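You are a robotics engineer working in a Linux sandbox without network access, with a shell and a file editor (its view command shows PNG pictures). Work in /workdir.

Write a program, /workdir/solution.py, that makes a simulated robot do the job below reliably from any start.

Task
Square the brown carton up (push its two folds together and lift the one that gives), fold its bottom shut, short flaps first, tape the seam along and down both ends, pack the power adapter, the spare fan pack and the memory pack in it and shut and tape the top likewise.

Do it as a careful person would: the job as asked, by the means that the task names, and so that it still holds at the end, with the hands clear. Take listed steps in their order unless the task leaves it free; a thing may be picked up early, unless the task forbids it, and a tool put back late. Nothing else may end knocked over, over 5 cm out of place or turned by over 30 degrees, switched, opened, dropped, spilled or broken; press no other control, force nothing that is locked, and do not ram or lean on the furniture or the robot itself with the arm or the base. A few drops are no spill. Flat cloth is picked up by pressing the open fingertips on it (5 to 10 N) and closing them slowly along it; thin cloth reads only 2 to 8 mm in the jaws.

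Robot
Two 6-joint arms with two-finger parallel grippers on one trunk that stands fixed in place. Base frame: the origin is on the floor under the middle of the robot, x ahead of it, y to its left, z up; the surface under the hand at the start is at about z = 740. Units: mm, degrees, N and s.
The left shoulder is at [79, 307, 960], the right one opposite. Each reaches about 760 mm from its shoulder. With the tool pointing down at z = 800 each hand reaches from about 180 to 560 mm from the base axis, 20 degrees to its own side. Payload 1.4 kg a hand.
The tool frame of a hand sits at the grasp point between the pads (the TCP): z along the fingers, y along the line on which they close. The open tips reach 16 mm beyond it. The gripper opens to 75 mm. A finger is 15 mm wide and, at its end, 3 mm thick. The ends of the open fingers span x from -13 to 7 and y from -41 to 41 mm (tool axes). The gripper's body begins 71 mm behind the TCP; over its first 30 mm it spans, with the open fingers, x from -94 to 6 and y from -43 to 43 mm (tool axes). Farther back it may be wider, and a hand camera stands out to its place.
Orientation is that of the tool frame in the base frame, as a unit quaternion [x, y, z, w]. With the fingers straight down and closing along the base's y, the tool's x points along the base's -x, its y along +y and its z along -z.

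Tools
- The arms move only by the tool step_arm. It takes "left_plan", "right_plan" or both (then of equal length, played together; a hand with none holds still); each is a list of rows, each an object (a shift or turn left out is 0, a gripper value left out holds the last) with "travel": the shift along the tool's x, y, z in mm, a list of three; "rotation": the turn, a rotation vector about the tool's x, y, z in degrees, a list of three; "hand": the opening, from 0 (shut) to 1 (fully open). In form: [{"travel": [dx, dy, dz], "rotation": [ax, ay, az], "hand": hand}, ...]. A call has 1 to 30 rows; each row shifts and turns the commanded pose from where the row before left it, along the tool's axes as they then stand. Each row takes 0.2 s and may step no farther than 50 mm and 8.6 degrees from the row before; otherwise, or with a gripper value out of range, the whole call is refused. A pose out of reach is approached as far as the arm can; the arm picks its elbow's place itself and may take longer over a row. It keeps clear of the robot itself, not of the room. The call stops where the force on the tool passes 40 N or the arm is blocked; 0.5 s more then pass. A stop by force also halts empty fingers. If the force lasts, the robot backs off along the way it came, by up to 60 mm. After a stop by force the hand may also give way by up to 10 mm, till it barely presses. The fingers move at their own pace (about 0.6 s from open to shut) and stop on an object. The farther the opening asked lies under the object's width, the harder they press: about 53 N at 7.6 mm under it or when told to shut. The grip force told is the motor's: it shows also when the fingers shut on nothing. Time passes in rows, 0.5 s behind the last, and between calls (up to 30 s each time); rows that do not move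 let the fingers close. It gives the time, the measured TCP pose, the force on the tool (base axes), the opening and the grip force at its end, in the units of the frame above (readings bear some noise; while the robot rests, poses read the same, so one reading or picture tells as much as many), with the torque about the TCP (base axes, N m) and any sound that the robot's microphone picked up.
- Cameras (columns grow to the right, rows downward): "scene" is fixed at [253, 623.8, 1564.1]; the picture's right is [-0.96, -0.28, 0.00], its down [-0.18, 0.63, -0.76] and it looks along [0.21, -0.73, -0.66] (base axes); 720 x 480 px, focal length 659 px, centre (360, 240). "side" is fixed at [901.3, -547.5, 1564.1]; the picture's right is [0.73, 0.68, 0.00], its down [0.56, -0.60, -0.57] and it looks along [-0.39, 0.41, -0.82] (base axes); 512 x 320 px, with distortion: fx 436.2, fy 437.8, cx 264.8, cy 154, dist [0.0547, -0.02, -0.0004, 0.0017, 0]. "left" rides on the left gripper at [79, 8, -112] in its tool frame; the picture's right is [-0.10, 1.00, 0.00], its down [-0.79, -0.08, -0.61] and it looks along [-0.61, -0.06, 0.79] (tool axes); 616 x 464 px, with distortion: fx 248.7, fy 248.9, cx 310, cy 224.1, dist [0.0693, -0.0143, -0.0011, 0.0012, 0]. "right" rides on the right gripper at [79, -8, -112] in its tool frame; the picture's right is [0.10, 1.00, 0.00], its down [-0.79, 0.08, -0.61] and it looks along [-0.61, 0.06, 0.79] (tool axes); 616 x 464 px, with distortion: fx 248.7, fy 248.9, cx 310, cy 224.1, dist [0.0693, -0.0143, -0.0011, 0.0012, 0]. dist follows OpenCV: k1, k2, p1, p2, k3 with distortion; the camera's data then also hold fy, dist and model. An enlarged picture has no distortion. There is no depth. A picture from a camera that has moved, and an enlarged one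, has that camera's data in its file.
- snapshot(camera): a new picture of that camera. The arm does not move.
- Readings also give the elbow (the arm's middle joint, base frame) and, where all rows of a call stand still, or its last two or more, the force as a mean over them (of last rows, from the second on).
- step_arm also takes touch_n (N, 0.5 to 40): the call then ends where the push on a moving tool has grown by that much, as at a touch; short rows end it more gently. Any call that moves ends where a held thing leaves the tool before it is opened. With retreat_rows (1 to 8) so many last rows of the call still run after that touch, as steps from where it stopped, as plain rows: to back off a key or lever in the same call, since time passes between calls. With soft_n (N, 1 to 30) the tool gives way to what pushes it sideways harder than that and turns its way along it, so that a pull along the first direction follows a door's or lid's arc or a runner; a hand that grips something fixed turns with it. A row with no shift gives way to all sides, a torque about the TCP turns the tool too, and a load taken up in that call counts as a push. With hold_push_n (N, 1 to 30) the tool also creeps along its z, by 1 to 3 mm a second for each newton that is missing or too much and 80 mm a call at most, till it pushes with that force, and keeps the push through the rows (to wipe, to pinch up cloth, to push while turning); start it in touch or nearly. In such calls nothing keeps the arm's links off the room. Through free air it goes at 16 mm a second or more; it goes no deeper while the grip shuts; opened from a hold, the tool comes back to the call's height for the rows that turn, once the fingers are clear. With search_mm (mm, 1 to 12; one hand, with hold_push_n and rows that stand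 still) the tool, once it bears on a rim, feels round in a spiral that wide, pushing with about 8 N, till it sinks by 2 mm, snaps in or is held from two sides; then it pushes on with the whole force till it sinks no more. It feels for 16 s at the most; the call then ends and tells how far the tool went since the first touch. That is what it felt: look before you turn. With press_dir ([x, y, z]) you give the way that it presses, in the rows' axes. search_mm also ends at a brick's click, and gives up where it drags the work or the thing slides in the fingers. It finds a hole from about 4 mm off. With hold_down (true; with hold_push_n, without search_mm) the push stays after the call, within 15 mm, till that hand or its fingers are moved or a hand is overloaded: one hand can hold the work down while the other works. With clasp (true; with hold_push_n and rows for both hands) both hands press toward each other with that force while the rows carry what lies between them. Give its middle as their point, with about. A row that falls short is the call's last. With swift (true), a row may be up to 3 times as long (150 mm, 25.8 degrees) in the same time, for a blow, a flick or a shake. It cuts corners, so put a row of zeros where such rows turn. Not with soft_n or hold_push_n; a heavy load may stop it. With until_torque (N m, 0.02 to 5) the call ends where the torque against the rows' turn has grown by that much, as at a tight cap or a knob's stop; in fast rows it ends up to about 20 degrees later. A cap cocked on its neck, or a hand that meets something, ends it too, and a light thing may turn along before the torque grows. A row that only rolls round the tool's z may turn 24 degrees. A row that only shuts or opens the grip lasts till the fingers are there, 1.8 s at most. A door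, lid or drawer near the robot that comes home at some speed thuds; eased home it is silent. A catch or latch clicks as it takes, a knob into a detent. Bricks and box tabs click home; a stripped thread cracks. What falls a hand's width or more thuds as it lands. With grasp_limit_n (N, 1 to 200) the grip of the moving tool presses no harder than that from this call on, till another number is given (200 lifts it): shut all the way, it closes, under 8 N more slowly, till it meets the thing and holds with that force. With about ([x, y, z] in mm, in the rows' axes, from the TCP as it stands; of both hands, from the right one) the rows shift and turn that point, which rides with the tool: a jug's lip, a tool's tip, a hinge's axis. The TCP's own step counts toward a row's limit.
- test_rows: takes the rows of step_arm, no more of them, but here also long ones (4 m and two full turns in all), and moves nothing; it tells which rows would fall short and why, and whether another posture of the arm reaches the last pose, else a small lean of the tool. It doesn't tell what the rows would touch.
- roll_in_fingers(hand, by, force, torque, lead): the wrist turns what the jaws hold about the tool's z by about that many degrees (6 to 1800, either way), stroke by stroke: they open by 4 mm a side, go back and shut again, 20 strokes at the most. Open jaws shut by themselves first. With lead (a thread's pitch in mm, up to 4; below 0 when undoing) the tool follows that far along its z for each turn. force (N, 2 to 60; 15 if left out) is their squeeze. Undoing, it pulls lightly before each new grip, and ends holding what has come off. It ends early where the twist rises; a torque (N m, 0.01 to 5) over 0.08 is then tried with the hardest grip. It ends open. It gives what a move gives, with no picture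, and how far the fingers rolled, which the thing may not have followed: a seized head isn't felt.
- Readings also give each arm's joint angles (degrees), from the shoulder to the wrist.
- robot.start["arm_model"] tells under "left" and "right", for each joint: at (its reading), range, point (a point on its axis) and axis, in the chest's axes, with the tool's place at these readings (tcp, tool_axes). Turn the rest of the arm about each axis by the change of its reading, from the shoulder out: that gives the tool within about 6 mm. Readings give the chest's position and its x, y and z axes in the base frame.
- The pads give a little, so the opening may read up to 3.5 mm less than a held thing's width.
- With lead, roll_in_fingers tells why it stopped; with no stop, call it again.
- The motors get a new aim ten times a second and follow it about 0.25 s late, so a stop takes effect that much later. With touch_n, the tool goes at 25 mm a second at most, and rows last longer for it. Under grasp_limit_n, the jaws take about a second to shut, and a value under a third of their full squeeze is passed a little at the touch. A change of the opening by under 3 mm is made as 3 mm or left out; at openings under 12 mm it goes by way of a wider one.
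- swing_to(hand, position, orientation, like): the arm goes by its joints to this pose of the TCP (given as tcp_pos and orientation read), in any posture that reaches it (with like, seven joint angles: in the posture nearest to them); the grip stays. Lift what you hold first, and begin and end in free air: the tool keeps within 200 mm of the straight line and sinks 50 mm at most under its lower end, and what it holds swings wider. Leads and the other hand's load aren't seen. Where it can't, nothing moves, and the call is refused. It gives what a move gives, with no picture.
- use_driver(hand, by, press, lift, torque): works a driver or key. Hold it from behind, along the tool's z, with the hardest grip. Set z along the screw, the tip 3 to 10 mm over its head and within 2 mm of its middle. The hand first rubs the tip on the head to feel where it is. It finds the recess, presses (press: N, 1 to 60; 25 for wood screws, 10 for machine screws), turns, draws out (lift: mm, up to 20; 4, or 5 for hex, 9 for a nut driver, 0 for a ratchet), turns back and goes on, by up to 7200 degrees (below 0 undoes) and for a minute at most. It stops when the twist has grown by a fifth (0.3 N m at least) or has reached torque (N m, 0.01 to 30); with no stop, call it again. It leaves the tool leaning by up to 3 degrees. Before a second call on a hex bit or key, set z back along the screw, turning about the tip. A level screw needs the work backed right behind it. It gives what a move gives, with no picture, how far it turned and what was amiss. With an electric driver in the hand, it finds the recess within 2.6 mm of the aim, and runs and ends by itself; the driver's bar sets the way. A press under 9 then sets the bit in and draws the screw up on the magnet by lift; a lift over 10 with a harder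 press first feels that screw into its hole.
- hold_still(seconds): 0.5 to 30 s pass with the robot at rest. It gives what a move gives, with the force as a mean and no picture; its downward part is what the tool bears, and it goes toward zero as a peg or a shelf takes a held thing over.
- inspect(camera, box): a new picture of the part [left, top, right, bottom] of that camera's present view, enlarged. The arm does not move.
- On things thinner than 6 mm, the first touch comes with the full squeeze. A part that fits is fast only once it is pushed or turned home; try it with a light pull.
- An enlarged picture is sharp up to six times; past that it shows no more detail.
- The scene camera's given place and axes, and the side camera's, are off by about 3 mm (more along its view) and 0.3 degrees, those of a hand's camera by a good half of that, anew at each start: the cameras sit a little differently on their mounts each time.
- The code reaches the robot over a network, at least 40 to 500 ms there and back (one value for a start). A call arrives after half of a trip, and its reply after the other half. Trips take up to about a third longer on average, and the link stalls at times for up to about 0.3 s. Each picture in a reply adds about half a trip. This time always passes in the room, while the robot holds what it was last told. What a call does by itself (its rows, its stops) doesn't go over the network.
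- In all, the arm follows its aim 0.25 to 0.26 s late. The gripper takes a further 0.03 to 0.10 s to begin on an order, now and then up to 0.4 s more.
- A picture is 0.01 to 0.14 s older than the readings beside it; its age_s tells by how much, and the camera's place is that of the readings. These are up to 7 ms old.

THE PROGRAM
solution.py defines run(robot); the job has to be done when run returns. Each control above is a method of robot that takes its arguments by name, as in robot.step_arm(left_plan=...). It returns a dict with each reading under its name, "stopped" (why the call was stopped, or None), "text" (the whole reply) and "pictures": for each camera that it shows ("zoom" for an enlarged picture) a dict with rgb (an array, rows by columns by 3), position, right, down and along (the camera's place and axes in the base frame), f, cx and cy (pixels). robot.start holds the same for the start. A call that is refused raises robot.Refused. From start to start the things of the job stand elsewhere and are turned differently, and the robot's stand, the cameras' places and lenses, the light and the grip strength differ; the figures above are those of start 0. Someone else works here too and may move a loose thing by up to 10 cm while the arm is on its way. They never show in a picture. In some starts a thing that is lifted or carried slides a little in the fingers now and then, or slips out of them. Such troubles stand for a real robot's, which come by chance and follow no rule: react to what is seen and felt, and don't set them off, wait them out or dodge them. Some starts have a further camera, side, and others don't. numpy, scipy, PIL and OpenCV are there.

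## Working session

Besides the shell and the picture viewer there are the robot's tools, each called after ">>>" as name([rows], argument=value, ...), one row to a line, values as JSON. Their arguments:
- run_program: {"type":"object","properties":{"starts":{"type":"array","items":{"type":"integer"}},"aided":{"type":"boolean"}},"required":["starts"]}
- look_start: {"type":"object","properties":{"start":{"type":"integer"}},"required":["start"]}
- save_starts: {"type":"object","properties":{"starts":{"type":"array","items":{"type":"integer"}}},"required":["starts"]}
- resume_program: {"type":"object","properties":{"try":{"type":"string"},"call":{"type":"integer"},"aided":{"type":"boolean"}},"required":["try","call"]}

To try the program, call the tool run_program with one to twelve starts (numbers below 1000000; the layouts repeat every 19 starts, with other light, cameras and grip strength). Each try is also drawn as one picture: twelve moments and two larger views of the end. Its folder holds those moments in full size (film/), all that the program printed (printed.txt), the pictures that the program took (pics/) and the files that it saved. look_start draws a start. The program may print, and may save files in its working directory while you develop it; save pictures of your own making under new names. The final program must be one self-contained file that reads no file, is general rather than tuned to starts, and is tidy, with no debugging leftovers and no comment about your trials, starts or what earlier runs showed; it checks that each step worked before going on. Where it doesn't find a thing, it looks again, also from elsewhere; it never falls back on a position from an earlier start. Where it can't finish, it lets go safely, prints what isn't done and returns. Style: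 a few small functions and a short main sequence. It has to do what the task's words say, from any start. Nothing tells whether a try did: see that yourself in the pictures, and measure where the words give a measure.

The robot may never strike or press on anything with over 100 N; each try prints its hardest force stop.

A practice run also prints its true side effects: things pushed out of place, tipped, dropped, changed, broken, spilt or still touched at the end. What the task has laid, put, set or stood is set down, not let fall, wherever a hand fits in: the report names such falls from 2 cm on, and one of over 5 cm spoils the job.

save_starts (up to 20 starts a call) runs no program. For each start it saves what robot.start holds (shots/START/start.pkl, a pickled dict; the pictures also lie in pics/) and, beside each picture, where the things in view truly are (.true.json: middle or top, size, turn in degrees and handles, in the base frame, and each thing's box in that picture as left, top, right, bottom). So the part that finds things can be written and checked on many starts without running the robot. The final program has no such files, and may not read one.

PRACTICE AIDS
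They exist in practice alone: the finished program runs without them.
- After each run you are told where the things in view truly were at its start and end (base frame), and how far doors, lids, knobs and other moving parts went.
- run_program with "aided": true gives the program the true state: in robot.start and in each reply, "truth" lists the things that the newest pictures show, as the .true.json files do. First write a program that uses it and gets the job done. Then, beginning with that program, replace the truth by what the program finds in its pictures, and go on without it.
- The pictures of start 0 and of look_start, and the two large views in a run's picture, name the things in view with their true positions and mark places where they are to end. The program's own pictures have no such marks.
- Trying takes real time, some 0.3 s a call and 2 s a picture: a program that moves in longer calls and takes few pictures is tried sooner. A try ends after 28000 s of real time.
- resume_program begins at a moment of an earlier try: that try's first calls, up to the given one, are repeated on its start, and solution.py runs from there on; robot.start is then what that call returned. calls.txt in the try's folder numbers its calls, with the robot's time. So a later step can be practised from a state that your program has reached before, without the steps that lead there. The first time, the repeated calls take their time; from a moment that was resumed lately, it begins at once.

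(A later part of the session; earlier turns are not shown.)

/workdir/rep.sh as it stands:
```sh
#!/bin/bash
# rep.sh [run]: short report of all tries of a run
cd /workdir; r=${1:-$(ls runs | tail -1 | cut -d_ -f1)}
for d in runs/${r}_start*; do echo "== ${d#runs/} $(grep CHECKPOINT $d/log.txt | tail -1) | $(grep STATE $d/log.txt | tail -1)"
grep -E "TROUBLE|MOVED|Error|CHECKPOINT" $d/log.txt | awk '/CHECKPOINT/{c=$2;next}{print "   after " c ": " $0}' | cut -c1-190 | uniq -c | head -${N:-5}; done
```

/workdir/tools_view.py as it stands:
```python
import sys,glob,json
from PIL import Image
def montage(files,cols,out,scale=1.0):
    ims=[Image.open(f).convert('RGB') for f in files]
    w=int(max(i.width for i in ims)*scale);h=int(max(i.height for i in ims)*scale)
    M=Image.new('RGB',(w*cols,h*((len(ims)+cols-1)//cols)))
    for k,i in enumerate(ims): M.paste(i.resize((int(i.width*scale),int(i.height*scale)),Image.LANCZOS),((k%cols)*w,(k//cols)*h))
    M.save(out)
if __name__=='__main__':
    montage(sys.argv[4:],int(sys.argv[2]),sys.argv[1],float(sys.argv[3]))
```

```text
truly, at the end (base frame, mm): brown carton middle [482.0, -68.0, 795.0], turned -47.0 degrees; power adapter middle [422.0, -184.0, 770.0], turned -136.0 degrees; brown carton inside top [425.0, -120.0, 756.0], turned -47.0 degrees; spare fan pack middle [489.0, -145.0, 768.0], turned 42.0 degrees; memory pack middle [479.0, -149.0, 791.0], turned -139.0 degrees; red tape gun middle [461.0, -492.0, 777.0], turned 6.0 degrees; brown carton back wall middle [370.0, -174.0, 795.0], turned to 90.7 degrees (shut 90.0, open 0.0); brown carton back top flap middle [398.0, -148.0, 841.0], turned to 90.2 degrees (shut 90.0, open 0.0); brown carton right top flap middle [475.0, -176.0, 837.0], turned to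 89.9 degrees (shut 90.0, open 0.0); brown carton right wall middle [501.0, -203.0, 795.0], turned to 89.3 degrees (shut 90.0, open 0.0); brown carton back bottom flap middle [398.0, -148.0, 750.0], turned to 90.0 degrees (shut 90.0, open 0.0); grey work board middle [461.0, -181.0, 744.0], turned -90.0 degrees; brown carton front top flap middle [454.0, -94.0, 841.0], turned to 90.3 degrees (shut 90.0, open 0.0); brown carton left top flap middle [376.0, -66.0, 834.0], turned to 95.4 degrees (shut 90.0, open 0.0); brown carton left wall middle [350.0, -39.0, 795.0], turned to 89.3 degrees (shut 90.0, open 0.0); brown carton left bottom flap middle [376.0, -66.0, 756.0], turned to 93.6 degrees (shut 90.0, open 0.0)
truly, parts that move: brown carton back bottom flap turns from 90 (shut) to 0 (open) degrees: 0 at the start, -20.8 to 90.3 on the way, 90 at the end; brown carton front bottom flap turns from 90 (shut) to 0 (open) degrees: 0 at the start, -3.5 to 90.7 on the way, 90 at the end; brown carton right bottom flap turns from 90 (shut) to 0 (open) degrees: -0 at the start, -0 to 102 on the way, 89.7 at the end; brown carton left bottom flap turns from 90 (shut) to 0 (open) degrees: 0 at the start, 0 to 172 on the way, 93.6 at the end; brown carton back wall turns from 90 (shut) to 0 (open) degrees: 178 at the start, 45 to 178 on the way, 90.7 at the end; brown carton right wall turns from 90 (shut) to 0 (open) degrees: 2 at the start, 2 to 135 on the way, 89.3 at the end; brown carton left wall turns from 90 (shut) to 0 (open) degrees: 2 at the start, 2 to 135 on the way, 89.3 at the end; brown carton back top flap turns from 90 (shut) to 0 (open) degrees: 0 at the start, 0 to 90.6 on the way, 90.2 at the end

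start 164: the program ran to its end; ended at 1083 s after 487 calls; force stops 0; side effects: none; picture: runs/111_start164/film.png
truly, at the start (base frame, mm): brown carton middle [420.0, -173.0, 750.0], turned -90.0 degrees; power adapter middle [542.0, 14.0, 763.0], turned -87.0 degrees; brown carton inside top [380.0, -173.0, 826.0], turned -90.0 degrees; spare fan pack middle [433.0, 142.0, 761.0], turned 56.0 degrees; memory pack middle [590.0, 101.0, 758.0], turned -62.0 degrees; brown carton front bottom flap middle [336.0, -173.0, 750.0], turned to 0.0 degrees (shut 90.0, open 0.0); brown carton left bottom flap middle [340.0, -138.0, 756.0], turned to 0.0 degrees (shut 90.0, open 0.0); brown carton back bottom flap middle [335.0, -323.0, 759.0], turned to 0.0 degrees (shut 90.0, open 0.0); brown carton left wall middle [420.0, -138.0, 756.0], turned to 2.0 degrees (shut 90.0, open 0.0); brown carton back wall middle [419.0, -323.0, 759.0], turned to 178.0 degrees (shut 90.0, open 0.0); brown carton right bottom flap middle [339.0, -358.0, 752.0], turned to -0.0 degrees (shut 90.0, open 0.0); grey work board middle [449.0, -248.0, 744.0], turned -90.0 degrees; brown carton right wall middle [419.0, -358.0, 752.0], turned to 2.0 degrees (shut 90.0, open 0.0); brown carton front top flap middle [503.0, -173.0, 750.0], turned to 0.0 degrees (shut 90.0, open 0.0); brown carton left top flap middle [500.0, -138.0, 756.0], turned to 0.0 degrees (shut 90.0, open 0.0); brown carton back top flap middle [503.0, -323.0, 759.0], turned to 0.0 degrees (shut 90.0, open 0.0)
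truly, at the end (base frame, mm): brown carton middle [483.0, -67.0, 795.0], turned -48.0 degrees; power adapter middle [429.0, -182.0, 770.0], turned -137.0 degrees; brown carton inside top [426.0, -118.0, 756.0], turned -48.0 degrees; spare fan pack middle [494.0, -140.0, 768.0], turned 43.0 degrees; memory pack middle [482.0, -145.0, 791.0], turned -138.0 degrees; brown carton back wall middle [371.0, -172.0, 795.0], turned to 91.4 degrees (shut 90.0, open 0.0); brown carton back top flap middle [400.0, -147.0, 841.0], turned to 90.3 degrees (shut 90.0, open 0.0); red tape gun middle [444.0, -557.0, 777.0], turned 6.0 degrees; brown carton right top flap middle [476.0, -175.0, 837.0], turned to 90.0 degrees (shut 90.0, open 0.0); grey work board middle [450.0, -249.0, 744.0], turned -90.0 degrees; brown carton right wall middle [502.0, -202.0, 795.0], turned to 88.6 degrees (shut 90.0, open 0.0); brown carton back bottom flap middle [400.0, -147.0, 750.0], turned to 90.0 degrees (shut 90.0, open 0.0); brown carton front top flap middle [455.0, -92.0, 841.0], turned to 90.3 degrees (shut 90.0, open 0.0); brown carton left top flap middle [378.0, -64.0, 834.0], turned to 94.6 degrees (shut 90.0, open 0.0); brown carton left wall middle [352.0, -36.0, 795.0], turned to 88.6 degrees (shut 90.0, open 0.0); brown carton left bottom flap middle [378.0, -64.0, 755.0], turned to 91.5 degrees (shut 90.0, open 0.0)
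truly, parts that move: brown carton front bottom flap turns from 90 (shut) to 0 (open) degrees: 0 at the start, -4.8 to 90.5 on the way, 90 at the end; brown carton left bottom flap turns from 90 (shut) to 0 (open) degrees: 0 at the start, 0 to 171.4 on the way, 91.5 at the end; brown carton back bottom flap turns from 90 (shut) to 0 (open) degrees: 0 at the start, -13.8 to 90.3 on the way, 90 at the end; brown carton left wall turns from 90 (shut) to 0 (open) degrees: 2 at the start, 2 to 135 on the way, 88.6 at the end; brown carton back wall turns from 90 (shut) to 0 (open) degrees: 178 at the start, 45 to 178 on the way, 91.4 at the end; brown carton right bottom flap turns from 90 (shut) to 0 (open) degrees: -0 at the start, -0 to 98.9 on the way, 89.7 at the end; brown carton right wall turns from 90 (shut) to 0 (open) degrees: 2 at the start, 2 to 135 on the way, 88.6 at the end; brown carton front top flap turns from 90 (shut) to 0 (open) degrees: 0 at the start, -9.1 to 90.3 on the way, 90.3 at the end

start 165: the program ran to its end; ended at 1521 s after 722 calls; force stops 0; side effects: none; picture: runs/111_start165/film.png
truly, at the start (base frame, mm): brown carton middle [468.0, -108.0, 750.0], turned -90.0 degrees; power adapter middle [545.0, 80.0, 763.0], turned 82.0 degrees; brown carton inside top [428.0, -108.0, 826.0], turned -90.0 degrees; spare fan pack middle [398.0, 91.0, 761.0], turned -164.0 degrees; memory pack middle [461.0, 189.0, 758.0], turned 108.0 degrees; brown carton left bottom flap middle [388.0, -73.0, 756.0], turned to 0.0 degrees (shut 90.0, open 0.0); brown carton front bottom flap middle [384.0, -108.0, 750.0], turned to 0.0 degrees (shut 90.0, open 0.0); brown carton back bottom flap middle [383.0, -258.0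, 759.0], turned to 0.0 degrees (shut 90.0, open 0.0); brown carton left wall middle [468.0, -73.0, 756.0], turned to 2.0 degrees (shut 90.0, open 0.0); brown carton right bottom flap middle [387.0, -293.0, 752.0], turned to -0.0 degrees (shut 90.0, open 0.0); brown carton back wall middle [467.0, -258.0, 759.0], turned to 178.0 degrees (shut 90.0, open 0.0); grey work board middle [497.0, -183.0, 744.0], turned -90.0 degrees; brown carton right wall middle [467.0, -293.0, 752.0], turned to 2.0 degrees (shut 90.0, open 0.0); brown carton left top flap middle [548.0, -73.0, 756.0], turned to 0.0 degrees (shut 90.0, open 0.0); brown carton front top flap middle [551.0, -108.0, 750.0], turned to 0.0 degrees (shut 90.0, open 0.0); brown carton back top flap middle [551.0, -258.0, 759.0], turned to 0.0 degrees (shut 90.0, open 0.0)
truly, at the end (base frame, mm): brown carton middle [478.0, -62.0, 795.0], turned -47.0 degrees; power adapter middle [425.0, -177.0, 770.0], turned 45.0 degrees; brown carton inside top [422.0, -115.0, 756.0], turned -47.0 degrees; spare fan pack middle [493.0, -140.0, 768.0], turned -139.0 degrees; memory pack middle [480.0, -145.0, 791.0], turned 43.0 degrees; brown carton back wall middle [370.0, -171.0, 795.0], turned to 92.3 degrees (shut 90.0, open 0.0); brown carton back top flap middle [398.0, -145.0, 841.0], turned to 90.3 degrees (shut 90.0, open 0.0); red tape gun middle [495.0, -494.0, 777.0], turned 6.0 degrees; brown carton right top flap middle [474.0, -172.0, 837.0], turned to 90.0 degrees (shut 90.0, open 0.0); brown carton right wall middle [501.0, -198.0, 795.0], turned to 87.7 degrees (shut 90.0, open 0.0); brown carton back bottom flap middle [398.0, -145.0, 750.0], turned to 90.0 degrees (shut 90.0, open 0.0); brown carton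 front top flap middle [451.0, -88.0, 841.0], turned to 90.3 degrees (shut 90.0, open 0.0); brown carton left top flap middle [375.0, -62.0, 836.0], turned to 91.2 degrees (shut 90.0, open 0.0); grey work board middle [498.0, -184.0, 744.0], turned -90.0 degrees; brown carton left wall middle [348.0, -35.0, 795.0], turned to 87.7 degrees (shut 90.0, open 0.0); brown carton left bottom flap middle [375.0, -62.0, 755.0], turned to 92.7 degrees (shut 90.0, open 0.0)
truly, parts that move: brown carton left bottom flap turns from 90 (shut) to 0 (open) degrees: 0 at the start, 0 to 172 on the way, 92.7 at the end; brown carton front bottom flap turns from 90 (shut) to 0 (open) degrees: 0 at the start, -5 to 90.5 on the way, 90 at the end; brown carton back bottom flap turns from 90 (shut) to 0 (open) degrees: 0 at the start, -12.3 to 90.3 on the way, 90 at the end; brown carton left wall turns from 90 (shut) to 0 (open) degrees: 2 at the start, 2 to 135 on the way, 87.7 at the end; brown carton right bottom flap turns from 90 (shut) to 0 (open) degrees: -0 at the start, -0 to 97.9 on the way, 89.7 at the end; brown carton back wall turns from 90 (shut) to 0 (open) degrees: 178 at the start, 45 to 178 on the way, 92.3 at the end; brown carton right wall turns from 90 (shut) to 0 (open) degrees: 2 at the start, 2 to 135 on the way, 87.7 at the end; brown carton left top flap turns from 90 (shut) to 0 (open) degrees: 0 at the start, 0 to 170.1 on the way, 91.2 at the end
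Trouble: the tape gun slipped out of the right hand.
Trouble: the tape gun slipped out of the right hand.
Trouble: a move was stopped: stopped in row 16 (right hand): the arm was blocked; the commanded pose is now the measured one.
Trouble: a move was stopped: stopped in row 16 (right hand): the arm was blocked; the commanded pose is now the measured one.
Trouble: a move was stopped: stopped in row 16 (right hand): the arm was blocked; the commanded pose is now the measured one.
Trouble: a move was stopped: stopped in row 16 (right hand): the arm was blocked; the commanded pose is now the measured one.

start 166: the program ran to its end; ended at 1127 s after 528 calls; force stops 0; side effects: none; picture: runs/111_start166/film.png
truly, at the start (base frame, mm): brown carton middle [480.0, -155.0, 750.0], turned -90.0 degrees; power adapter middle [550.0, 10.0, 763.0], turned 119.0 degrees; brown carton inside top [440.0, -155.0, 826.0], turned -90.0 degrees; spare fan pack middle [359.0, 22.0, 761.0], turned 127.0 degrees; memory pack middle [514.0, 159.0, 758.0], turned -58.0 degrees; brown carton front bottom flap middle [396.0, -155.0, 750.0], turned to 0.0 degrees (shut 90.0, open 0.0); brown carton left bottom flap middle [400.0, -120.0, 756.0], turned to 0.0 degrees (shut 90.0, open 0.0); brown carton back bottom flap middle [396.0, -305.0, 759.0], turned to 0.0 degrees (shut 90.0, open 0.0); brown carton left wall middle [480.0, -120.0, 756.0], turned to 2.0 degrees (shut 90.0, open 0.0); brown carton right bottom flap middle [400.0, -340.0, 752.0], turned to -0.0 degrees (shut 90.0, open 0.0); brown carton back wall middle [480.0, -305.0, 759.0], turned to 178.0 degrees (shut 90.0, open 0.0); grey work board middle [510.0, -230.0, 744.0], turned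 -90.0 degrees; brown carton right wall middle [480.0, -340.0, 752.0], turned to 2.0 degrees (shut 90.0, open 0.0); brown carton left top flap middle [560.0, -120.0, 756.0], turned to 0.0 degrees (shut 90.0, open 0.0); brown carton front top flap middle [564.0, -155.0, 750.0], turned to 0.0 degrees (shut 90.0, open 0.0); brown carton back top flap middle [564.0, -305.0, 759.0], turned to 0.0 degrees (shut 90.0, open 0.0)
truly, at the end (base frame, mm): brown carton middle [501.0, -57.0, 795.0], turned -47.0 degrees; power adapter middle [436.0, -163.0, 770.0], turned 41.0 degrees; brown carton inside top [445.0, -109.0, 756.0], turned -47.0 degrees; spare fan pack middle [511.0, -130.0, 768.0], turned 42.0 degrees; memory pack middle [498.0, -133.0, 791.0], turned -137.0 degrees; brown carton back wall middle [388.0, -162.0, 795.0], turned to 90.1 degrees (shut 90.0, open 0.0); brown carton back top flap middle [416.0, -136.0, 841.0], turned to 90.3 degrees (shut 90.0, open 0.0); brown carton right top flap middle [495.0, -163.0, 837.0], turned to 90.0 degrees (shut 90.0, open 0.0); red tape gun middle [506.0, -544.0, 777.0], turned 5.0 degrees; brown carton right wall middle [521.0, -192.0, 795.0], turned to 89.9 degrees (shut 90.0, open 0.0); grey work board middle [511.0, -231.0, 744.0], turned -90.0 degrees; brown carton back bottom flap middle [416.0, -136.0, 750.0], turned to 90.0 degrees (shut 90.0, open 0.0); brown carton left top flap middle [395.0, -55.0, 834.0], turned to 94.6 degrees (shut 90.0, open 0.0); brown carton right bottom flap middle [495.0, -163.0, 753.0], turned to 89.7 degrees (shut 90.0, open 0.0); brown carton front top flap middle [473.0, -83.0, 841.0], turned to 90.3 degrees (shut 90.0, open 0.0); brown carton left wall middle [369.0, -27.0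, 795.0], turned to 89.9 degrees (shut 90.0, open 0.0)
truly, parts that move: brown carton front bottom flap turns from 90 (shut) to 0 (open) degrees: 0 at the start, -4.7 to 90.4 on the way, 90 at the end; brown carton left bottom flap turns from 90 (shut) to 0 (open) degrees: 0 at the start, 0 to 167.3 on the way, 89.7 at the end; brown carton back bottom flap turns from 90 (shut) to 0 (open) degrees: 0 at the start, -11.9 to 90.3 on the way, 90 at the end; brown carton left wall turns from 90 (shut) to 0 (open) degrees: 2 at the start, 2 to 135 on the way, 89.9 at the end; brown carton right bottom flap turns from 90 (shut) to 0 (open) degrees: -0 at the start, -0 to 101.4 on the way, 89.7 at the end; brown carton back wall turns from 90 (shut) to 0 (open) degrees: 178 at the start, 45 to 178 on the way, 90.1 at the end; brown carton right wall turns from 90 (shut) to 0 (open) degrees: 2 at the start, 2 to 135 on the way, 89.9 at the end; brown carton left top flap turns from 90 (shut) to 0 (open) degrees: 0 at the start, 0 to 172 on the way, 94.6 at the end
```

```bash
cd /workdir && ./rep.sh
```

```text
== 111_start155 CHECKPOINT end 505 t 1093.7 | STATE err 0,-2,-1,0 T -1,91,90,90,90 E -1,90,90,86,85
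== 111_start156 CHECKPOINT end 528 t 1209.1 | STATE err -3,0,0,-1 T -2,96,90,90,90 E -3,90,90,90,91
== 111_start157 CHECKPOINT end 630 t 1475.2 | STATE err 2,-3,0,0 T -2,96,90,90,90 E -3,90,90,87,89
      1    after shut: TROUBLE the tape gun slipped out of the right hand < lose_hold go approach hold_long_flaps tape
      1    after turned: TROUBLE the power adapter slipped out of the left hand < lose_hold stow pack_in
      1    after shut2: TROUBLE the tape gun slipped out of the right hand < lose_hold go put_back tape doing
== 111_start158 CHECKPOINT end 529 t 1164.1 | STATE err -1,0,-1,0 T 0,?,90,90,? E -1,90,90,90,90
== 111_start159 CHECKPOINT end 505 t 1133.0 | STATE err -3,-2,1,0 T 0,90,90,90,90 E -1,90,90,86,90
== 111_start160 CHECKPOINT surveyed 37 t 85.7 | STATE err 1,0,2,0 T 88,0,0,0,0 E 88,0,0,0,0
      1    after surveyed: TROUBLE the memory pack lies where it cannot be gripped < best_hold approach take park make_room
      5    after surveyed: TROUBLE the power adapter is not gripped < take park make_room doing steps
      1    after surveyed: TROUBLE the power adapter lies where it cannot be gripped < best_hold approach take park make_room
      1    after surveyed:     if not attempt(cell, step, *a): raise RuntimeError('gave up')
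      1    after surveyed: RuntimeError: gave up
== 111_start161 CHECKPOINT end 529 t 1134.8 | STATE at [486.7 -82.3 795.4] [-2. 90. 90. 90. 90. 90. 89. 78. 89.]
== 111_start162 CHECKPOINT end 525 t 1214.3 | STATE err -3,1,1,0 T 0,?,90,90,? E 0,90,90,90,86
== 111_start163 CHECKPOINT end 505 t 1328.5 | STATE err -3,-1,0,0 T -1,95,?,90,90 E -1,90,90,91,91
== 111_start164 CHECKPOINT end 487 t 1082.6 | STATE err -1,-1,0,0 T -1,?,90,90,90 E -2,90,90,90,87
== 111_start165 CHECKPOINT end 722 t 1521.0 | STATE err -2,1,0,0 T -2,91,90,90,90 E -3,90,90,90,92
      1    after shut2: TROUBLE the tape gun slipped out of the right hand < lose_hold go approach hold_long_flaps tape
      1    after shut2: MOVED red tape gun 680,-363,806 -> 696,-379,795 in move call 403 404
      1    after shut2: TROUBLE the tape gun slipped out of the right hand < lose_hold go right_gun return_gun take_gun tape
      1    after shut2: TROUBLE a move was stopped: stopped in row 16 (right hand): the arm was blocked; the commanded pose is now the measure < take right_gun return_gun take_gun
      1    after shut2: MOVED red tape gun 740,-534,786 -> 747,-544,770 in go call 461 471
== 111_start166 CHECKPOINT end 528 t 1126.9 | STATE err 0,-1,0,0 T 0,?,90,90,90 E 0,90,90,90,90
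```

```bash
cd /workdir && ls && cat runs/111_start160/log.txt | head -120
```

```text
dev
ed.py
last.sh
log.sh
mk.sh
pics
pics.sh
rep.sh
rr.sh
runs
shots
solution.py
src
start0
tools_view.py
v
see1 scene carton 1.00/151 d3.8 err -1,1,1,0 T 88,0,?,0,0 E 88,0,0,0,0
see2 scene board 0.99/272 d1.6 err -2,2,4 -0.1
see3 scene tape gun 0.95/53 d5.1 err -3,3,0 0.4
see4 scene fan pack 1.00/36 d3.1 err -2,2,0 -0.3
see5 scene power adapter 0.96/52 d3.6 err -2,3,0 -1.5
see6 scene memory pack 0.98/52 d2.5 err -2,2,0 0.1
see7 right carton 0.99/181 d1.9 err 0,0,1,0 T 88,0,?,0,0 E 88,0,0,0,1
see8 right board 0.99/178 d2.5 err 1,1,4 0.1
see9 right carton 0.99/162 d1.3 err 0,1,2,0 T 88,0,?,0,0 E 88,0,0,0,0
see10 right board 1.00/150 d3.3 err 1,1,4 0.1
see11 right carton 1.00/134 d1.9 err 0,0,2,0 T 88,0,?,0,0 E 88,0,0,0,0
see12 right board 1.00/175 d2.7 err 1,1,4 0.1
see13 right carton 0.96/137 d1.6 err 1,0,2,0 T 88,0,?,0,0 E 88,0,0,0,0
see14 right board 1.00/129 d3.1 err 1,2,4 0.1
see15 right tape gun 0.89/173 d1.2 err 2,-1,0 -0.2
see16 left carton 1.00/169 d1.2 err 1,0,2,0 T 88,0,0,0,0 E 88,0,0,0,0
see17 left board 0.99/123 d3.5 err 1,1,4 0.1
see18 left carton 0.87/145 d1.2 err 1,0,2,0 T 88,0,0,0,0 E 88,0,0,0,0
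see19 left board 1.00/100 d3.2 err 2,1,4 0.1
see20 left carton 0.99/175 d1.0 err 1,0,2,0 T 88,0,0,0,0 E 88,0,0,0,0
see21 left board 0.99/116 d2.9 err 2,1,4 0.1
see22 left carton 0.85/136 d1.2 err 1,0,2,0 T 88,0,0,0,0 E 88,0,0,0,0
see23 left board 0.60/53 d3.5 err 2,1,4 0.0
see24 left fan pack 1.00/82 d1.1 err -1,0,0 -0.4
see25 left power adapter 0.97/87 d1.2 err 0,2,0 0.1
see26 left memory pack 1.00/77 d1.4 err -1,2,0 0.6
STATE err 1,0,2,0 T 88,0,0,0,0 E 88,0,0,0,0
CHECKPOINT surveyed 37 t 85.7
see27 scene fan pack NO
see28 left fan pack 1.00/112 d0.8 err 1,1,0 -0.2
[41] l 233,-43,18 F-2,0,-1 w75 | 380,-330,753 y90 t0 88,0,0,0,0
[42] l 234,-5,18 F-2,0,-1 w75 | 380,-330,753 y90 t0 88,0,0,0,0
[43] l 236,0,18 F0,1,0 w55 | 380,-330,753 y90 t0 88,0,0,0,0
[44] l 236,-13,18 F-4,1,-4 w55 | 380,-330,753 y90 t0 88,0,0,0,0
[45] l 236,-44,18 F0,0,1 w55 | 380,-330,753 y90 t0 88,0,0,0,0
[47] l 382,-21,-114 F0,0,-2 w55 | 380,-330,753 y90 t0 88,0,0,0,0
[48] l 383,-4,-114 F2,1,4 w55 | 380,-330,753 y90 t0 88,0,0,0,0
[49] l 384,0,-112 F0,0,2 w55 | 380,-330,753 y90 t0 88,0,0,0,0
[50] l 384,0,-112 F-1,0,0 w75 | 380,-330,753 y90 t0 88,0,0,0,0
[51] l 384,-53,-110 F1,1,0 w75 | 380,-330,753 y90 t0 88,0,0,0,0
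see29 left fan pack 0.99/86 d1.1 err 0,1,0 -0.6
see30 scene power adapter NO
see31 left power adapter 0.72/58 d1.3 err 1,2,0 -0.3
[60] l 271,-49,-155 F-1,-1,0 w71 | 380,-330,753 y90 t0 88,0,0,0,0
[61] l 271,-11,-156 F0,0,1 w71 | 380,-330,753 y90 t0 88,0,0,0,0
[62] l 269,-11,-157 F-1,0,0 w50 | 380,-330,753 y90 t0 88,0,0,0,0
[63] l 271,-17,-154 F1,0,0 w48 | 380,-330,753 y90 t0 88,0,0,0,0
[64] l 276,-43,-149 F1,3,0 w48 | 380,-330,753 y90 t0 88,0,0,0,0
[66] l 351,-33,111 F0,0,0 w46 | 380,-330,753 y90 t0 88,0,0,0,0
[67] l 349,-21,111 F1,-3,-1 w46 | 380,-330,753 y90 t0 88,0,0,0,0
[68] l 349,-21,111 F4,-4,0 w46 | 380,-330,753 y90 t0 88,0,0,0,0
[69] l 343,-9,113 F1,0,1 w71 | 380,-330,753 y90 t0 88,0,0,0,0
[70] l 345,-64,115 F0,1,-1 w71 | 380,-330,753 y90 t0 88,0,0,0,0
see32 left power adapter NO
see33 left power adapter NO
see34 scene power adapter NO
see35 left power adapter 0.80/66 d2.4 err 0,-2,-1 0.3
see36 scene memory pack NO
see37 left memory pack 0.99/83 d1.1 err 0,-2,0 -0.5
see38 left memory pack 0.96/82 d0.9 err -1,-1,0 0.1
TROUBLE the memory pack lies where it cannot be gripped < best_hold approach take park make_room
PRINT Trouble: the memory pack lies where it cannot be gripped.
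[85] l 336,-202,101 F0,1,0 w68 | 380,-330,753 y90 t0 88,0,0,0,0
[86] r -71,-303,90 F0,0,-1 w75 | 380,-330,753 y90 t0 88,0,0,0,0
see39 left carton 1.00/27 d6.1 err 1,-1,2,0 T 88,0,0,0,0 E 88,0,0,0,0
see40 left carton 1.00/110 d2.4 err 2,0,2,0 T 88,0,0,0,0 E 88,0,0,0,0
see41 scene power adapter NO
see42 left power adapter NO
see43 left power adapter 0.85/74 d1.7 err -1,0,-2 0.5
[103] l 338,-49,111 F1,0,0 w71 | 380,-330,753 y90 t0 88,0,0,0,0
[104] l 338,-11,111 F0,-3,2 w71 | 380,-330,753 y90 t0 88,0,0,0,0
[105] l 338,-22,120 F-1,-7,2 | 380,-330,753 y90 t0 88,0,0,0,0
[106] l 339,-12,115 F0,-2,2 w71 | 380,-330,753 y90 t0 88,0,0,0,0
[107] l 341,-66,114 F1,0,0 w71 | 380,-330,753 y90 t0 88,0,0,0,0
TROUBLE the power adapter is not gripped < take park make_room doing steps
PRINT Trouble: the power adapter is not gripped.
[108] l 338,-145,120 F0,0,1 w71 | 380,-330,753 y90 t0 88,0,0,0,0
[109] r -70,-305,91 F-1,-1,-1 w75 | 380,-330,753 y90 t0 88,0,0,0,0
see44 left carton NO
see45 left carton 1.00/157 d1.9 err 2,0,2,0 T 88,0,0,0,0 E 88,0,0,0,0
see46 scene power adapter NO
see47 left power adapter NO
see48 left power adapter 0.99/75 d1.5 err 0,0,-2 0.0
[126] l 341,-49,106 F-1,-1,0 w71 | 380,-330,753 y90 t0 88,0,0,0,0
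[127] l 341,-12,105 F0,0,0 w71 | 380,-330,753 y90 t0 88,0,0,0,0
[128] l 341,-23,114 F-2,-7,1 | 380,-330,753 y90 t0 88,0,0,0,0
[129] l 341,-13,107 F-1,-1,1 w71 | 380,-330,753 y90 t0 88,0,0,0,0
[130] l 343,-65,108 F-1,0,1 w71 | 380,-330,753 y90 t0 88,0,0,0,0
TROUBLE the power adapter is not gripped < take park make_room doing steps
PRINT Trouble: the power adapter is not gripped.
[131] l 336,-146,112 F0,0,1 w71 | 380,-330,753 y90 t0 88,0,0,0,0
[132] r -71,-306,91 F-1,0,-1 w75 | 380,-330,753 y90 t0 88,0,0,0,0
see49 left carton NO
see50 left carton 0.99/109 d3.2 err 1,1,2,0 T 88,0,0,0,0 E 88,0,0,0,0
see51 scene carton 1.00/44 d3.3 err 1,0,2,0 T 88,0,0,0,0 E 88,0,0,0,0
see52 left carton 0.98/119 d2.1 err 1,1,2,0 T 88,0,0,0,0 E 88,0,0,0,0
see53 scene power adapter NO
see54 left power adapter NO
see55 left power adapter NO
see56 left power adapter 1.00/28 d4.2 err 1,1,-1 -2.0
see57 scene power adapter 1.00/31 d3.3 err 1,2,-1 -1.0
see58 left power adapter 0.97/62 d1.4 err 0,2,-1 -0.2
[158] l 337,-49,97 F-2,-1,-1 w71 | 380,-330,753 y90 t0 88,0,0,0,0
[159] l 338,-11,96 F-1,-2,1 w71 | 380,-330,753 y90 t0 88,0,0,0,0
[160] l 338,-23,104 F-1,-7,2 | 380,-330,753 y90 t0 88,0,0,0,0
[161] l 338,-14,96 F0,0,0 w71 | 380,-330,753 y90 t0 88,0,0,0,0
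[162] l 340,-65,98 F-2,0,-1 w71 | 380,-330,753 y90 t0 88,0,0,0,0
TROUBLE the power adapter is not gripped < take park make_room doing steps
PRINT Trouble: the power adapter is not gripped.
[163] l 337,-145,105 F2,1,0 w71 | 380,-330,753 y90 t0 88,0,0,0,0
[164] r -69,-304,89 F0,2,0 w75 | 380,-330,753 y90 t0 88,0,0,0,0
see59 left carton 0.99/168 d1.6 err 1,-1,2,0 T 88,0,0,0,0 E 88,0,0,0,0
see60 scene power adapter NO
see61 left power adapter NO
see62 left power adapter 0.94/67 d1.4 err 0,1,-1 0.4
[179] l 339,-49,91 F1,0,0 w71 | 380,-330,753 y90 t0 88,0,0,0,0
[180] l 339,-11,90 F-1,-2,1 w71 | 380,-330,753 y90 t0 88,0,0,0,0
[181] l 338,-23,98 F-1,-7,3 | 380,-330,753 y90 t0 88,0,0,0,0
[182] l 340,-12,92 F0,-2,1 w71 | 380,-330,753 y90 t0 88,0,0,0,0
[183] l 342,-64,93 F-1,1,0 w71 | 380,-330,753 y90 t0 88,0,0,0,0
```

```bash
cd /workdir && cat src/h_pack.py
```

```text
# ---------------------------------------------------------------- carrying things, and packing

SLANTS = ((0, 0), (0, 10), (0, -10), (0.5, -16), (-0.5, 16), (0.6, -24), (-0.6, 24))
BERTHS = {'power adapter': (37, 0, 20), 'fan pack': (-29, 0, -20), 'memory pack': (-22, 26, -12)}


def room_at(arm, thing, T, more=(), width=None):
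    """What the joints and the open hand have to spare at these poses by a thing, and on the way off. Below 0 it won't do."""
    rolled = roll_of(thing.place) != 0
    q, above = arm.joints(np.array([T, backed(T, 45)] if rolled else [T])), arm.joints(raised(T, 60))
    (board, half), *boxes = arm.cell.obstacles(but=[thing])
    gap = arm.clearance(q, width or (55 if rolled else 75), [(raised(board, -10), half), *boxes, *more])
    return np.minimum(np.minimum(joint_margin(q), joint_margin(above)) - 4, gap - 2).min(0)


def take(arm, thing, choose_hold, width, thickness, force, away=raised):
    """Grip a thing that lies on the board, by the hold that choose_hold() gives, and lift it a little."""
    approach(thing, width, lambda: {arm: away(thing.place @ choose_hold(), 60)})
    hold = choose_hold()
    T = thing.place @ hold
    arm.move(away(T, 38), step=15)
    arm.move(T, step=8)
    arm.stay(8, 0, grasp_limit_n=force)
    if not -5 < arm.width - thickness < 4 + 25 * math.hypot(hold[0, 1], hold[2, 1]):
        arm.stay(4, width)
        arm.move(away(T, 60), step=12)
        raise Trouble(f'the {thing.name} is not gripped')
    arm.source = thing.place
    arm.carry(thing, hold)
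    arm.move(raised(T, 15), step=6, turn=4)


def let_go(arm, width):
    T = arm.aim
    arm.held.expect(np.r_[4, 4, 1, 0.4, 0.4, 3], (arm.place @ inv(arm.hold), arm.held.values))
    arm.carry(None)
    arm.move(T, step=15, turn=5)
    arm.stay(5, width)


def put(arm, place, width, away=raised):
    """Lay what a hand holds on the board."""
    thing, T = arm.held, place @ arm.hold
    arm.move(raised(T, 15), step=15, turn=4)
    arm.move(raised(T, -1), step=5)
    let_go(arm, width)
    thing.place = lying_at(thing, *thing.place[:2, 3], heading(thing.place))
    arm.move(away(T, 60), step=15)


def put_back(arm):
    """Lay what a hand holds where it came from. If it has slid in the jaws, the reach may ask for a turn or a nearer place."""
    places = np.array([nudged(arm.source, np.r_[x, 0, 0, 0, 0, turn]) for x in (0, -50) for turn in (0, 20, -20, 45, -45, 90, -90)])
    spare = joint_margin(arm.joints(np.array([places, raised(places, 60)]) @ arm.hold)).min(0)
    place = places[np.minimum(spare, 2).argmax()]
    arm.go(raised(place @ arm.hold, 60))
    put(arm, place, min(arm.width + 30, 75))


def size_of(pack, roll=0):
    return np.abs(rot(X, roll) @ (2 * pack.skin().max(0)))


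def roll_of(place):
    """0 for a pack that lies flat, 90 for one that stands on its side."""
    return 90 * round(angle(place[2, 1], place[2, 2]) / 90)


def pack_holds(pack, leans=(42, 45), slants=((0, 0),), roll=0):
    """Holds across a pack, with the fingers leaning along it. For more reach they may be tilted across it and swung aside."""
    length, width, height = size_of(pack, roll)
    deep = 24 if roll else height
    return np.array([pose(R=rot(X, -roll)) @ pose((0, 0, max((width / 2 + 14) * abs(sin(tilt * deep)) - 3, 0)), rot(Z, end + swing) @ rot(X, tilt * deep))
                     @ pose((length / 2 - 28 if swing else 40 - length / 2, 0, height / 2 - deep + 5 + 16 * cos(a)), aim((-sin(a), 0, -cos(a)), X))
                     for tilt, swing in slants for a in leans for end in (0, 180)])


def shifting_holds(arm, pack):
    """The plainest holds by which a hand can take a pack where it lies."""
    holds = pack_holds(pack, (8, 16, 0, 24, -8, 32, -16, 40, -24, 46), SLANTS, roll_of(pack.place))
    room = room_at(arm, pack, pack.place @ holds)
    return holds[room > np.clip(room.max() - 2, -3, 0)][:16]


def best_hold(arm, pack, holds, *places):
    """The first of the holds that leaves most to spare at all these places."""
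    room = np.min([room_at(arm, pack, place @ holds) for place in places], 0) if len(holds) else [-1]
    if max(room) < -3:
        raise Trouble(f'the {pack.name} lies where it cannot be gripped')
    return holds[np.argmax(np.minimum(room, 6))]


def packable(pack, place, spare=3):
    """Whether the left hand can take a pack from there as it must go into the carton."""
    carton = box_around(station(pack.cell), CORNERS * (120, 90, 121))
    return roll_of(place) == 0 and room_at(pack.cell.left, pack, place @ pack_holds(pack), [carton]).max() > spare


def hemmed_in(pack, place):
    """How many of the packs could not be packed if this one lay there."""
    here, pack.place = pack.place, place
    count = sum(not packable(other, other.place) for other in pack.cell.packs)
    pack.place = here
    return count


def in_the_way(pack, places):
    """How far a pack at these places would reach in where the carton is to be opened, or to be stood and turned over."""
    cell, carton = pack.cell, pack.cell.carton
    zones = [box_around(station(cell), block((-135, -115, -400), (135, 150, 0)))]
    if carton.lies:
        zones.append(box_around(under(carton), block((-125, -330, -200), (125, 165, 200))))
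    rim = np.vstack([pack.skin(), pack.skin() * (0, 1, 1)])
    return -np.min([box_gap(apply(places, rim), zone).min(-1) for zone in zones], 0)


def room_round(thing, places):
    """How far a thing at these places would be from the other things and from the board's edge."""
    corners = apply(places, np.vstack([thing.skin() * (a, 1, 1) for a in (1, 0.4, 0)]))
    gaps = np.min([box_gap(corners, box).min(-1) for box in thing.cell.obstacles(but=[thing])[1:]], 0)
    return np.where(thing.cell.on_board(corners, -12).all(-1), gaps, -1)


def pushes_at(thing):
    """Pushes from all sides, at the middle or near an end: where each begins, its way, and about where it leaves the thing."""
    corners = apply(thing.place, thing.parts()[0])
    middle = corners.mean(0)
    for R, share in itertools.product(rot(Z, np.arange(0, 360, 20)), (0, 0.6, -0.6)):
        ahead, across, _ = ((corners - middle) @ R).T
        aside = share * across.max()
        yield middle + R @ (ahead.min() - 20, aside, 0), R[:, 0], nudged(thing.place, np.r_[(55 - abs(aside)) * R[:, 0], 0, 0, -aside])


def shove(thing, worth_at):
    """Push a thing that cannot be gripped with the finger tips, toward a place that is free and worth much."""
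    cell, pushes = thing.cell, list(pushes_at(thing))
    places, boxes = np.array([place for *_, place in pushes]), [box_around(thing.place, part) for part in thing.parts()] + cell.obstacles()[:1]
    worth = worth_at(places) + 2 * np.minimum(room_round(thing, places), 25)
    for arm in cell.arms.values():
        rest(arm)
    for k, arm in itertools.product(np.argsort(-worth)[:27], cell.arms.values()):
        start, way, place = pushes[k]
        T = tip_at(start, TURNS)
        T = T[joint_margin(arm.joints(np.array([T, pose(80 * way) @ T]))).min(0) > 6]
        room = np.minimum(room_at(arm, thing, T, boxes, 1), room_at(arm, thing, pose(80 * way) @ T, width=1)) if len(T) else [0]
        if max(room) > 2:
            T = T[np.argmax(np.minimum(room, 6) - 2 * T[:, 2, 2])]
            arm.go(raised(T, 70), 0)
            arm.move(*[pose(along * way + up * Z) @ T for along, up in ((0, 0), (80, 0), (65, 10), (65, 70))], step=8)
            thing.fall(place)
            rest(arm)
            return
    raise Trouble(f'the {thing.name} lies out of reach')


def reach_at(pack, places):
    """What the joints of the better placed arm would have to spare, were it to take a pack from these places."""
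    T = places[:, None] @ pack_holds(pack, (8, 24, 40), SLANTS, roll_of(pack.place))
    return np.minimum(np.max([joint_margin(arm.joints(T)).max(1) for arm in pack.cell.arms.values()], 0), 25)


def parking(arm, pack, holds):
    """The best free place to which a hand can shift a pack by one of these holds, so that all can be packed; or None."""
    cell, here = pack.cell, pack.place
    x, y, turn = (a.ravel() for a in np.meshgrid(np.arange(-150, 151, 25), np.arange(60, 411, 25), np.arange(-90, 91, 15)))
    places = lying_at(pack, x + cell.board.place[0, 3], y + cell.board.place[1, 3], heading(here) + turn)
    gaps, spare = room_round(pack, places), joint_margin(cell.left.joints(places[:, None] @ pack_holds(pack))).max(1)
    cost = np.linalg.norm(places[:, :2, 3] - here[:2, 3], axis=1) + np.abs(turn) + 6 * np.maximum(45 - gaps, 0)
    cost += 6 * np.maximum(45 - spare, 0) + 30 * np.maximum(in_the_way(pack, places) + 12, 0) * (arm is cell.left)
    allowed = (gaps > 15) & (joint_margin(arm.joints(places[:, None] @ holds)) > 8).any(1)
    best = [k for k in sorted(np.flatnonzero(allowed), key=cost.__getitem__)[:150] if room_at(arm, pack, places[k] @ holds).max() > 3]
    return places[min(best, key=lambda k: cost[k] + 250 * hemmed_in(pack, places[k]))] if best else None


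def park(pack):
    """Shift a pack to a better place, if a hand can, and look where it lies then. One on its side is let go aslant, to sink down flat."""
    cell, roll = pack.cell, roll_of(pack.place)
    width, flat = size_of(pack, roll)[1], lying_at(pack, 0, 0)
    for arm, tilt in itertools.product((cell.left, cell.right), (roll - 48, roll + 48) if roll else (0,)):
        if arm is cell.right:
            rest(cell.left)
        holds, aslant = shifting_holds(arm, pack), inv(flat) @ lying_at(pack, 0, 0, 0, rot(X, tilt))
        place = parking(arm, pack, aslant @ holds)
        if place is not None:
            take(arm, pack, lambda: best_hold(arm, pack, holds, pack.place, place @ aslant), width + 25, width, 18)
            arm.move(raised(pack.place @ arm.hold, 48), step=20)
            arm.go(raised(place @ aslant @ arm.hold, 48))
            put(arm, place @ aslant, width + 25, backed if roll else raised)
            break
    rest(cell.right)
    find(cell.left, pack, 280)


def make_room(cell):
    """Shift the packs that lie in the carton's way, or so that they could not be packed from there."""
    for pack in cell.packs * 3:
        if pack.fallen:
            find(cell.left, pack, 280)
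        if in_the_way(pack, pack.place) > 0 or not packable(pack, pack.place):
            park(pack)
    if max(in_the_way(pack, pack.place) for pack in cell.packs) > 25:
        raise Trouble("a pack lies in the carton's way")


def stow(cell, pack):
    """Lay a pack in the open carton, well away from the left flap. The hand goes in aslant, with its camera."""
    arm, carton = cell.left, cell.carton
    (length, width, height), (side, floor, tilt) = size_of(pack), BERTHS[pack.name]
    take(arm, pack, lambda: best_hold(arm, pack, pack_holds(pack), pack.place), width + 25, width, 18)
    berth = pose((length / 2 - 101, side, floor - 41 + (height * cos(tilt) + width * abs(sin(tilt))) / 2), rot(X, tilt))
    inside = berth @ pack_holds(pack, [45])[0]
    way = [pose((x, y, z), inside[:3, :3]) for x, y, z in ((40, side / 2, 165), (-25, side / 2, 142), (-59, side / 2, 110), (-59, side, floor + 15))]
    arm.move(raised(arm.aim, 40), step=15)
    approach(carton, None, lambda: {arm: carton.place @ way[0]})
    arm.move(*[carton.place @ T for T in way[1:]], step=12)
    arm.move(carton.place @ inside, step=6)
    let_go(arm, width + 12)
    arm.move(*[carton.place @ T for T in way[::-1]], step=12)


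def lies_inside(pack):
    """Whether a look down into the carton shows the pack's colour there, and not just card in the shade."""
    cell, spots = pack.cell, lattice(range(-106, 107, 4), range(-72, 73, 4), -15)
    for aside in (0, 0.25, -0.25):
        view = find(cell.left, cell.carton, 330, cell.carton.place[:3, :3] @ (-abs(aside), aside, -1), 2 * SURE)
        cell.single_out(view, pack)
        pixels = view.project(apply(cell.carton.place, spots))
        colours = sample(view.rgb, pixels).reshape(-1, 3)
        unlike_card = np.ptp(np.log((colours + 8) / (commonest(colours) + 8)), axis=1) > 0.2
        area = 16 * (unlike_card & (sample(pack.colours(view)[1] * view.inside, pixels).ravel() > 0.3)).sum()
        if area > 0.2 * np.prod(size_of(pack)[:2]):
            return True
    return False


def pack_in(cell, name):
    pack, = (pack for pack in cell.packs if pack.name == name)
    for _ in range(4):
        if box_gap(pack.place[:3, 3], cell.carton.box()) < 10 and lies_inside(pack):
            cell.packs.remove(pack)
            return
        recentre(cell)
        find(cell.left, pack, 280)
        for shifted in [pack, pack, *cell.packs]:
            if not packable(pack, pack.place):
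                park(shifted)
        if packable(pack, pack.place, -3):
            stow(cell, pack)
        else:
            shove(pack, lambda places: 3 * reach_at(pack, places))
    raise Trouble(f'the {name} does not end up in the carton')
```

```bash
cd /workdir && cat pics.sh; ./pics.sh 160 3 0.9 26 31 35 37 38 43; sed -n 120,160p runs/111_start160/log.txt; ls runs/111_start160
```

```text
#!/bin/bash
# pics.sh start cols scale n1 n2 ...: montage of pictures of the newest try of that start
cd /workdir; d=$(ls -d runs/*start$1 | tail -1); c=$2; s=$3; shift 3; f=""
for n in "$@"; do f="$f $d/s$(printf %03d $n).jpg"; done
python3 tools_view.py v/a.png $c $s $f
[183] l 342,-64,93 F-1,1,0 w71 | 380,-330,753 y90 t0 88,0,0,0,0
TROUBLE the power adapter is not gripped < take park make_room doing steps
PRINT Trouble: the power adapter is not gripped.
[184] l 338,-143,99 F1,0,0 w71 | 380,-330,753 y90 t0 88,0,0,0,0
[185] r -69,-305,90 F0,-2,-2 w75 | 380,-330,753 y90 t0 88,0,0,0,0
see63 left carton 0.99/170 d1.6 err 2,-1,2,0 T 88,0,0,0,0 E 88,1,0,0,0
see64 scene power adapter NO
see65 left power adapter NO
see66 left power adapter 0.99/67 d1.4 err 0,0,-1 0.3
[200] l 341,-49,84 F-1,0,0 w71 | 380,-330,753 y90 t0 88,0,0,0,0
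[201] l 340,-12,83 F-1,-1,2 w71 | 380,-330,753 y90 t0 88,0,0,0,0
[202] l 340,-23,91 F-2,-7,4 | 380,-330,753 y90 t0 88,0,0,0,0
[203] l 342,-12,85 F0,-2,1 w71 | 380,-330,753 y90 t0 88,0,0,0,0
[204] l 344,-65,85 F0,1,0 w71 | 380,-330,753 y90 t0 88,0,0,0,0
TROUBLE the power adapter is not gripped < take park make_room doing steps
PRINT Trouble: the power adapter is not gripped.
[205] l 340,-144,89 F0,0,0 w71 | 380,-330,753 y90 t0 88,0,0,0,0
[206] r -70,-305,89 F0,1,0 w75 | 380,-330,753 y90 t0 88,0,0,0,0
see67 left carton 0.99/168 d1.7 err 1,-1,2,0 T 88,0,0,0,0 E 88,1,0,0,0
see68 scene power adapter NO
see69 left power adapter 1.00/22 d7.2 err 2,6,-1 -6.1
see70 left power adapter 0.97/62 d1.6 err 1,2,-2 -0.4
TROUBLE the power adapter lies where it cannot be gripped < best_hold approach take park make_room
PRINT Trouble: the power adapter lies where it cannot be gripped.
[220] l 307,-219,73 F1,2,1 w71 | 380,-330,753 y90 t0 88,0,0,0,0
[221] r -71,-306,90 F0,2,1 w75 | 380,-330,753 y90 t0 88,0,0,0,0
Traceback (most recent call last):
  File "solution.py", line 2081, in steps
    VERBOSE[0] = n != 'surveyed'; f(cell); checkpoint(cell, n)
  File "solution.py", line 2149, in <lambda>
    steps(begin(robot), *[(n, lambda c, s=s: doing(c, *s[1:])) for n, s in zip(LABELS, STEPS)], ('home', lambda c: doing(c, return_gun)), ('end', withdraw))
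  File "solution.py", line 2145, in doing
    if not attempt(cell, step, *a): raise RuntimeError('gave up')
RuntimeError: gave up

calls.txt
cp_surveyed.pkl
film
film.png
log.txt
pics
printed.txt
s001.jpg
s001.pkl
s002.jpg
s002.pkl
s003.jpg
s003.pkl
s004.jpg
s004.pkl
s005.jpg
s005.pkl
s006.jpg
s006.pkl
s007.jpg
s007.pkl
s008.jpg
s008.pkl
s009.jpg
s009.pkl
s010.jpg
s010.pkl
s011.jpg
s011.pkl
s012.jpg
s012.pkl
s013.jpg
s013.pkl
s014.jpg
s014.pkl
s015.jpg
s015.pkl
s016.jpg
s016.pkl
s017.jpg
s017.pkl
s018.jpg
s018.pkl
s019.jpg
s019.pkl
s020.jpg
s020.pkl
s021.jpg
s021.pkl
s022.jpg
s022.pkl
s023.jpg
s023.pkl
s024.jpg
s024.pkl
s025.jpg
s025.pkl
s026.jpg
s026.pkl
s027.jpg
s027.pkl
s028.jpg
s028.pkl
s029.jpg
s029.pkl
s030.jpg
s030.pkl
s031.jpg
s031.pkl
s032.jpg
s032.pkl
s033.jpg
s033.pkl
s034.jpg
s034.pkl
s035.jpg
s035.pkl
s036.jpg
s036.pkl
s037.jpg
s037.pkl
s038.jpg
s038.pkl
s039.jpg
s039.pkl
s040.jpg
s040.pkl
s041.jpg
s041.pkl
s042.jpg
s042.pkl
s043.jpg
s043.pkl
s044.jpg
s044.pkl
s045.jpg
s045.pkl
s046.jpg
s046.pkl
s047.jpg
s047.pkl
s048.jpg
s048.pkl
s049.jpg
s049.pkl
s050.jpg
s050.pkl
s051.jpg
s051.pkl
s052.jpg
s052.pkl
s053.jpg
s053.pkl
s054.jpg
s054.pkl
s055.jpg
s055.pkl
s056.jpg
s056.pkl
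s057.jpg
s057.pkl
s058.jpg
s058.pkl
s059.jpg
s059.pkl
s060.jpg
s060.pkl
s061.jpg
s061.pkl
s062.jpg
s062.pkl
s063.jpg
s063.pkl
s064.jpg
s064.pkl
s065.jpg
s065.pkl
s066.jpg
s066.pkl
s067.jpg
s067.pkl
s068.jpg
s068.pkl
s069.jpg
s069.pkl
s070.jpg
s070.pkl
solution.py
```

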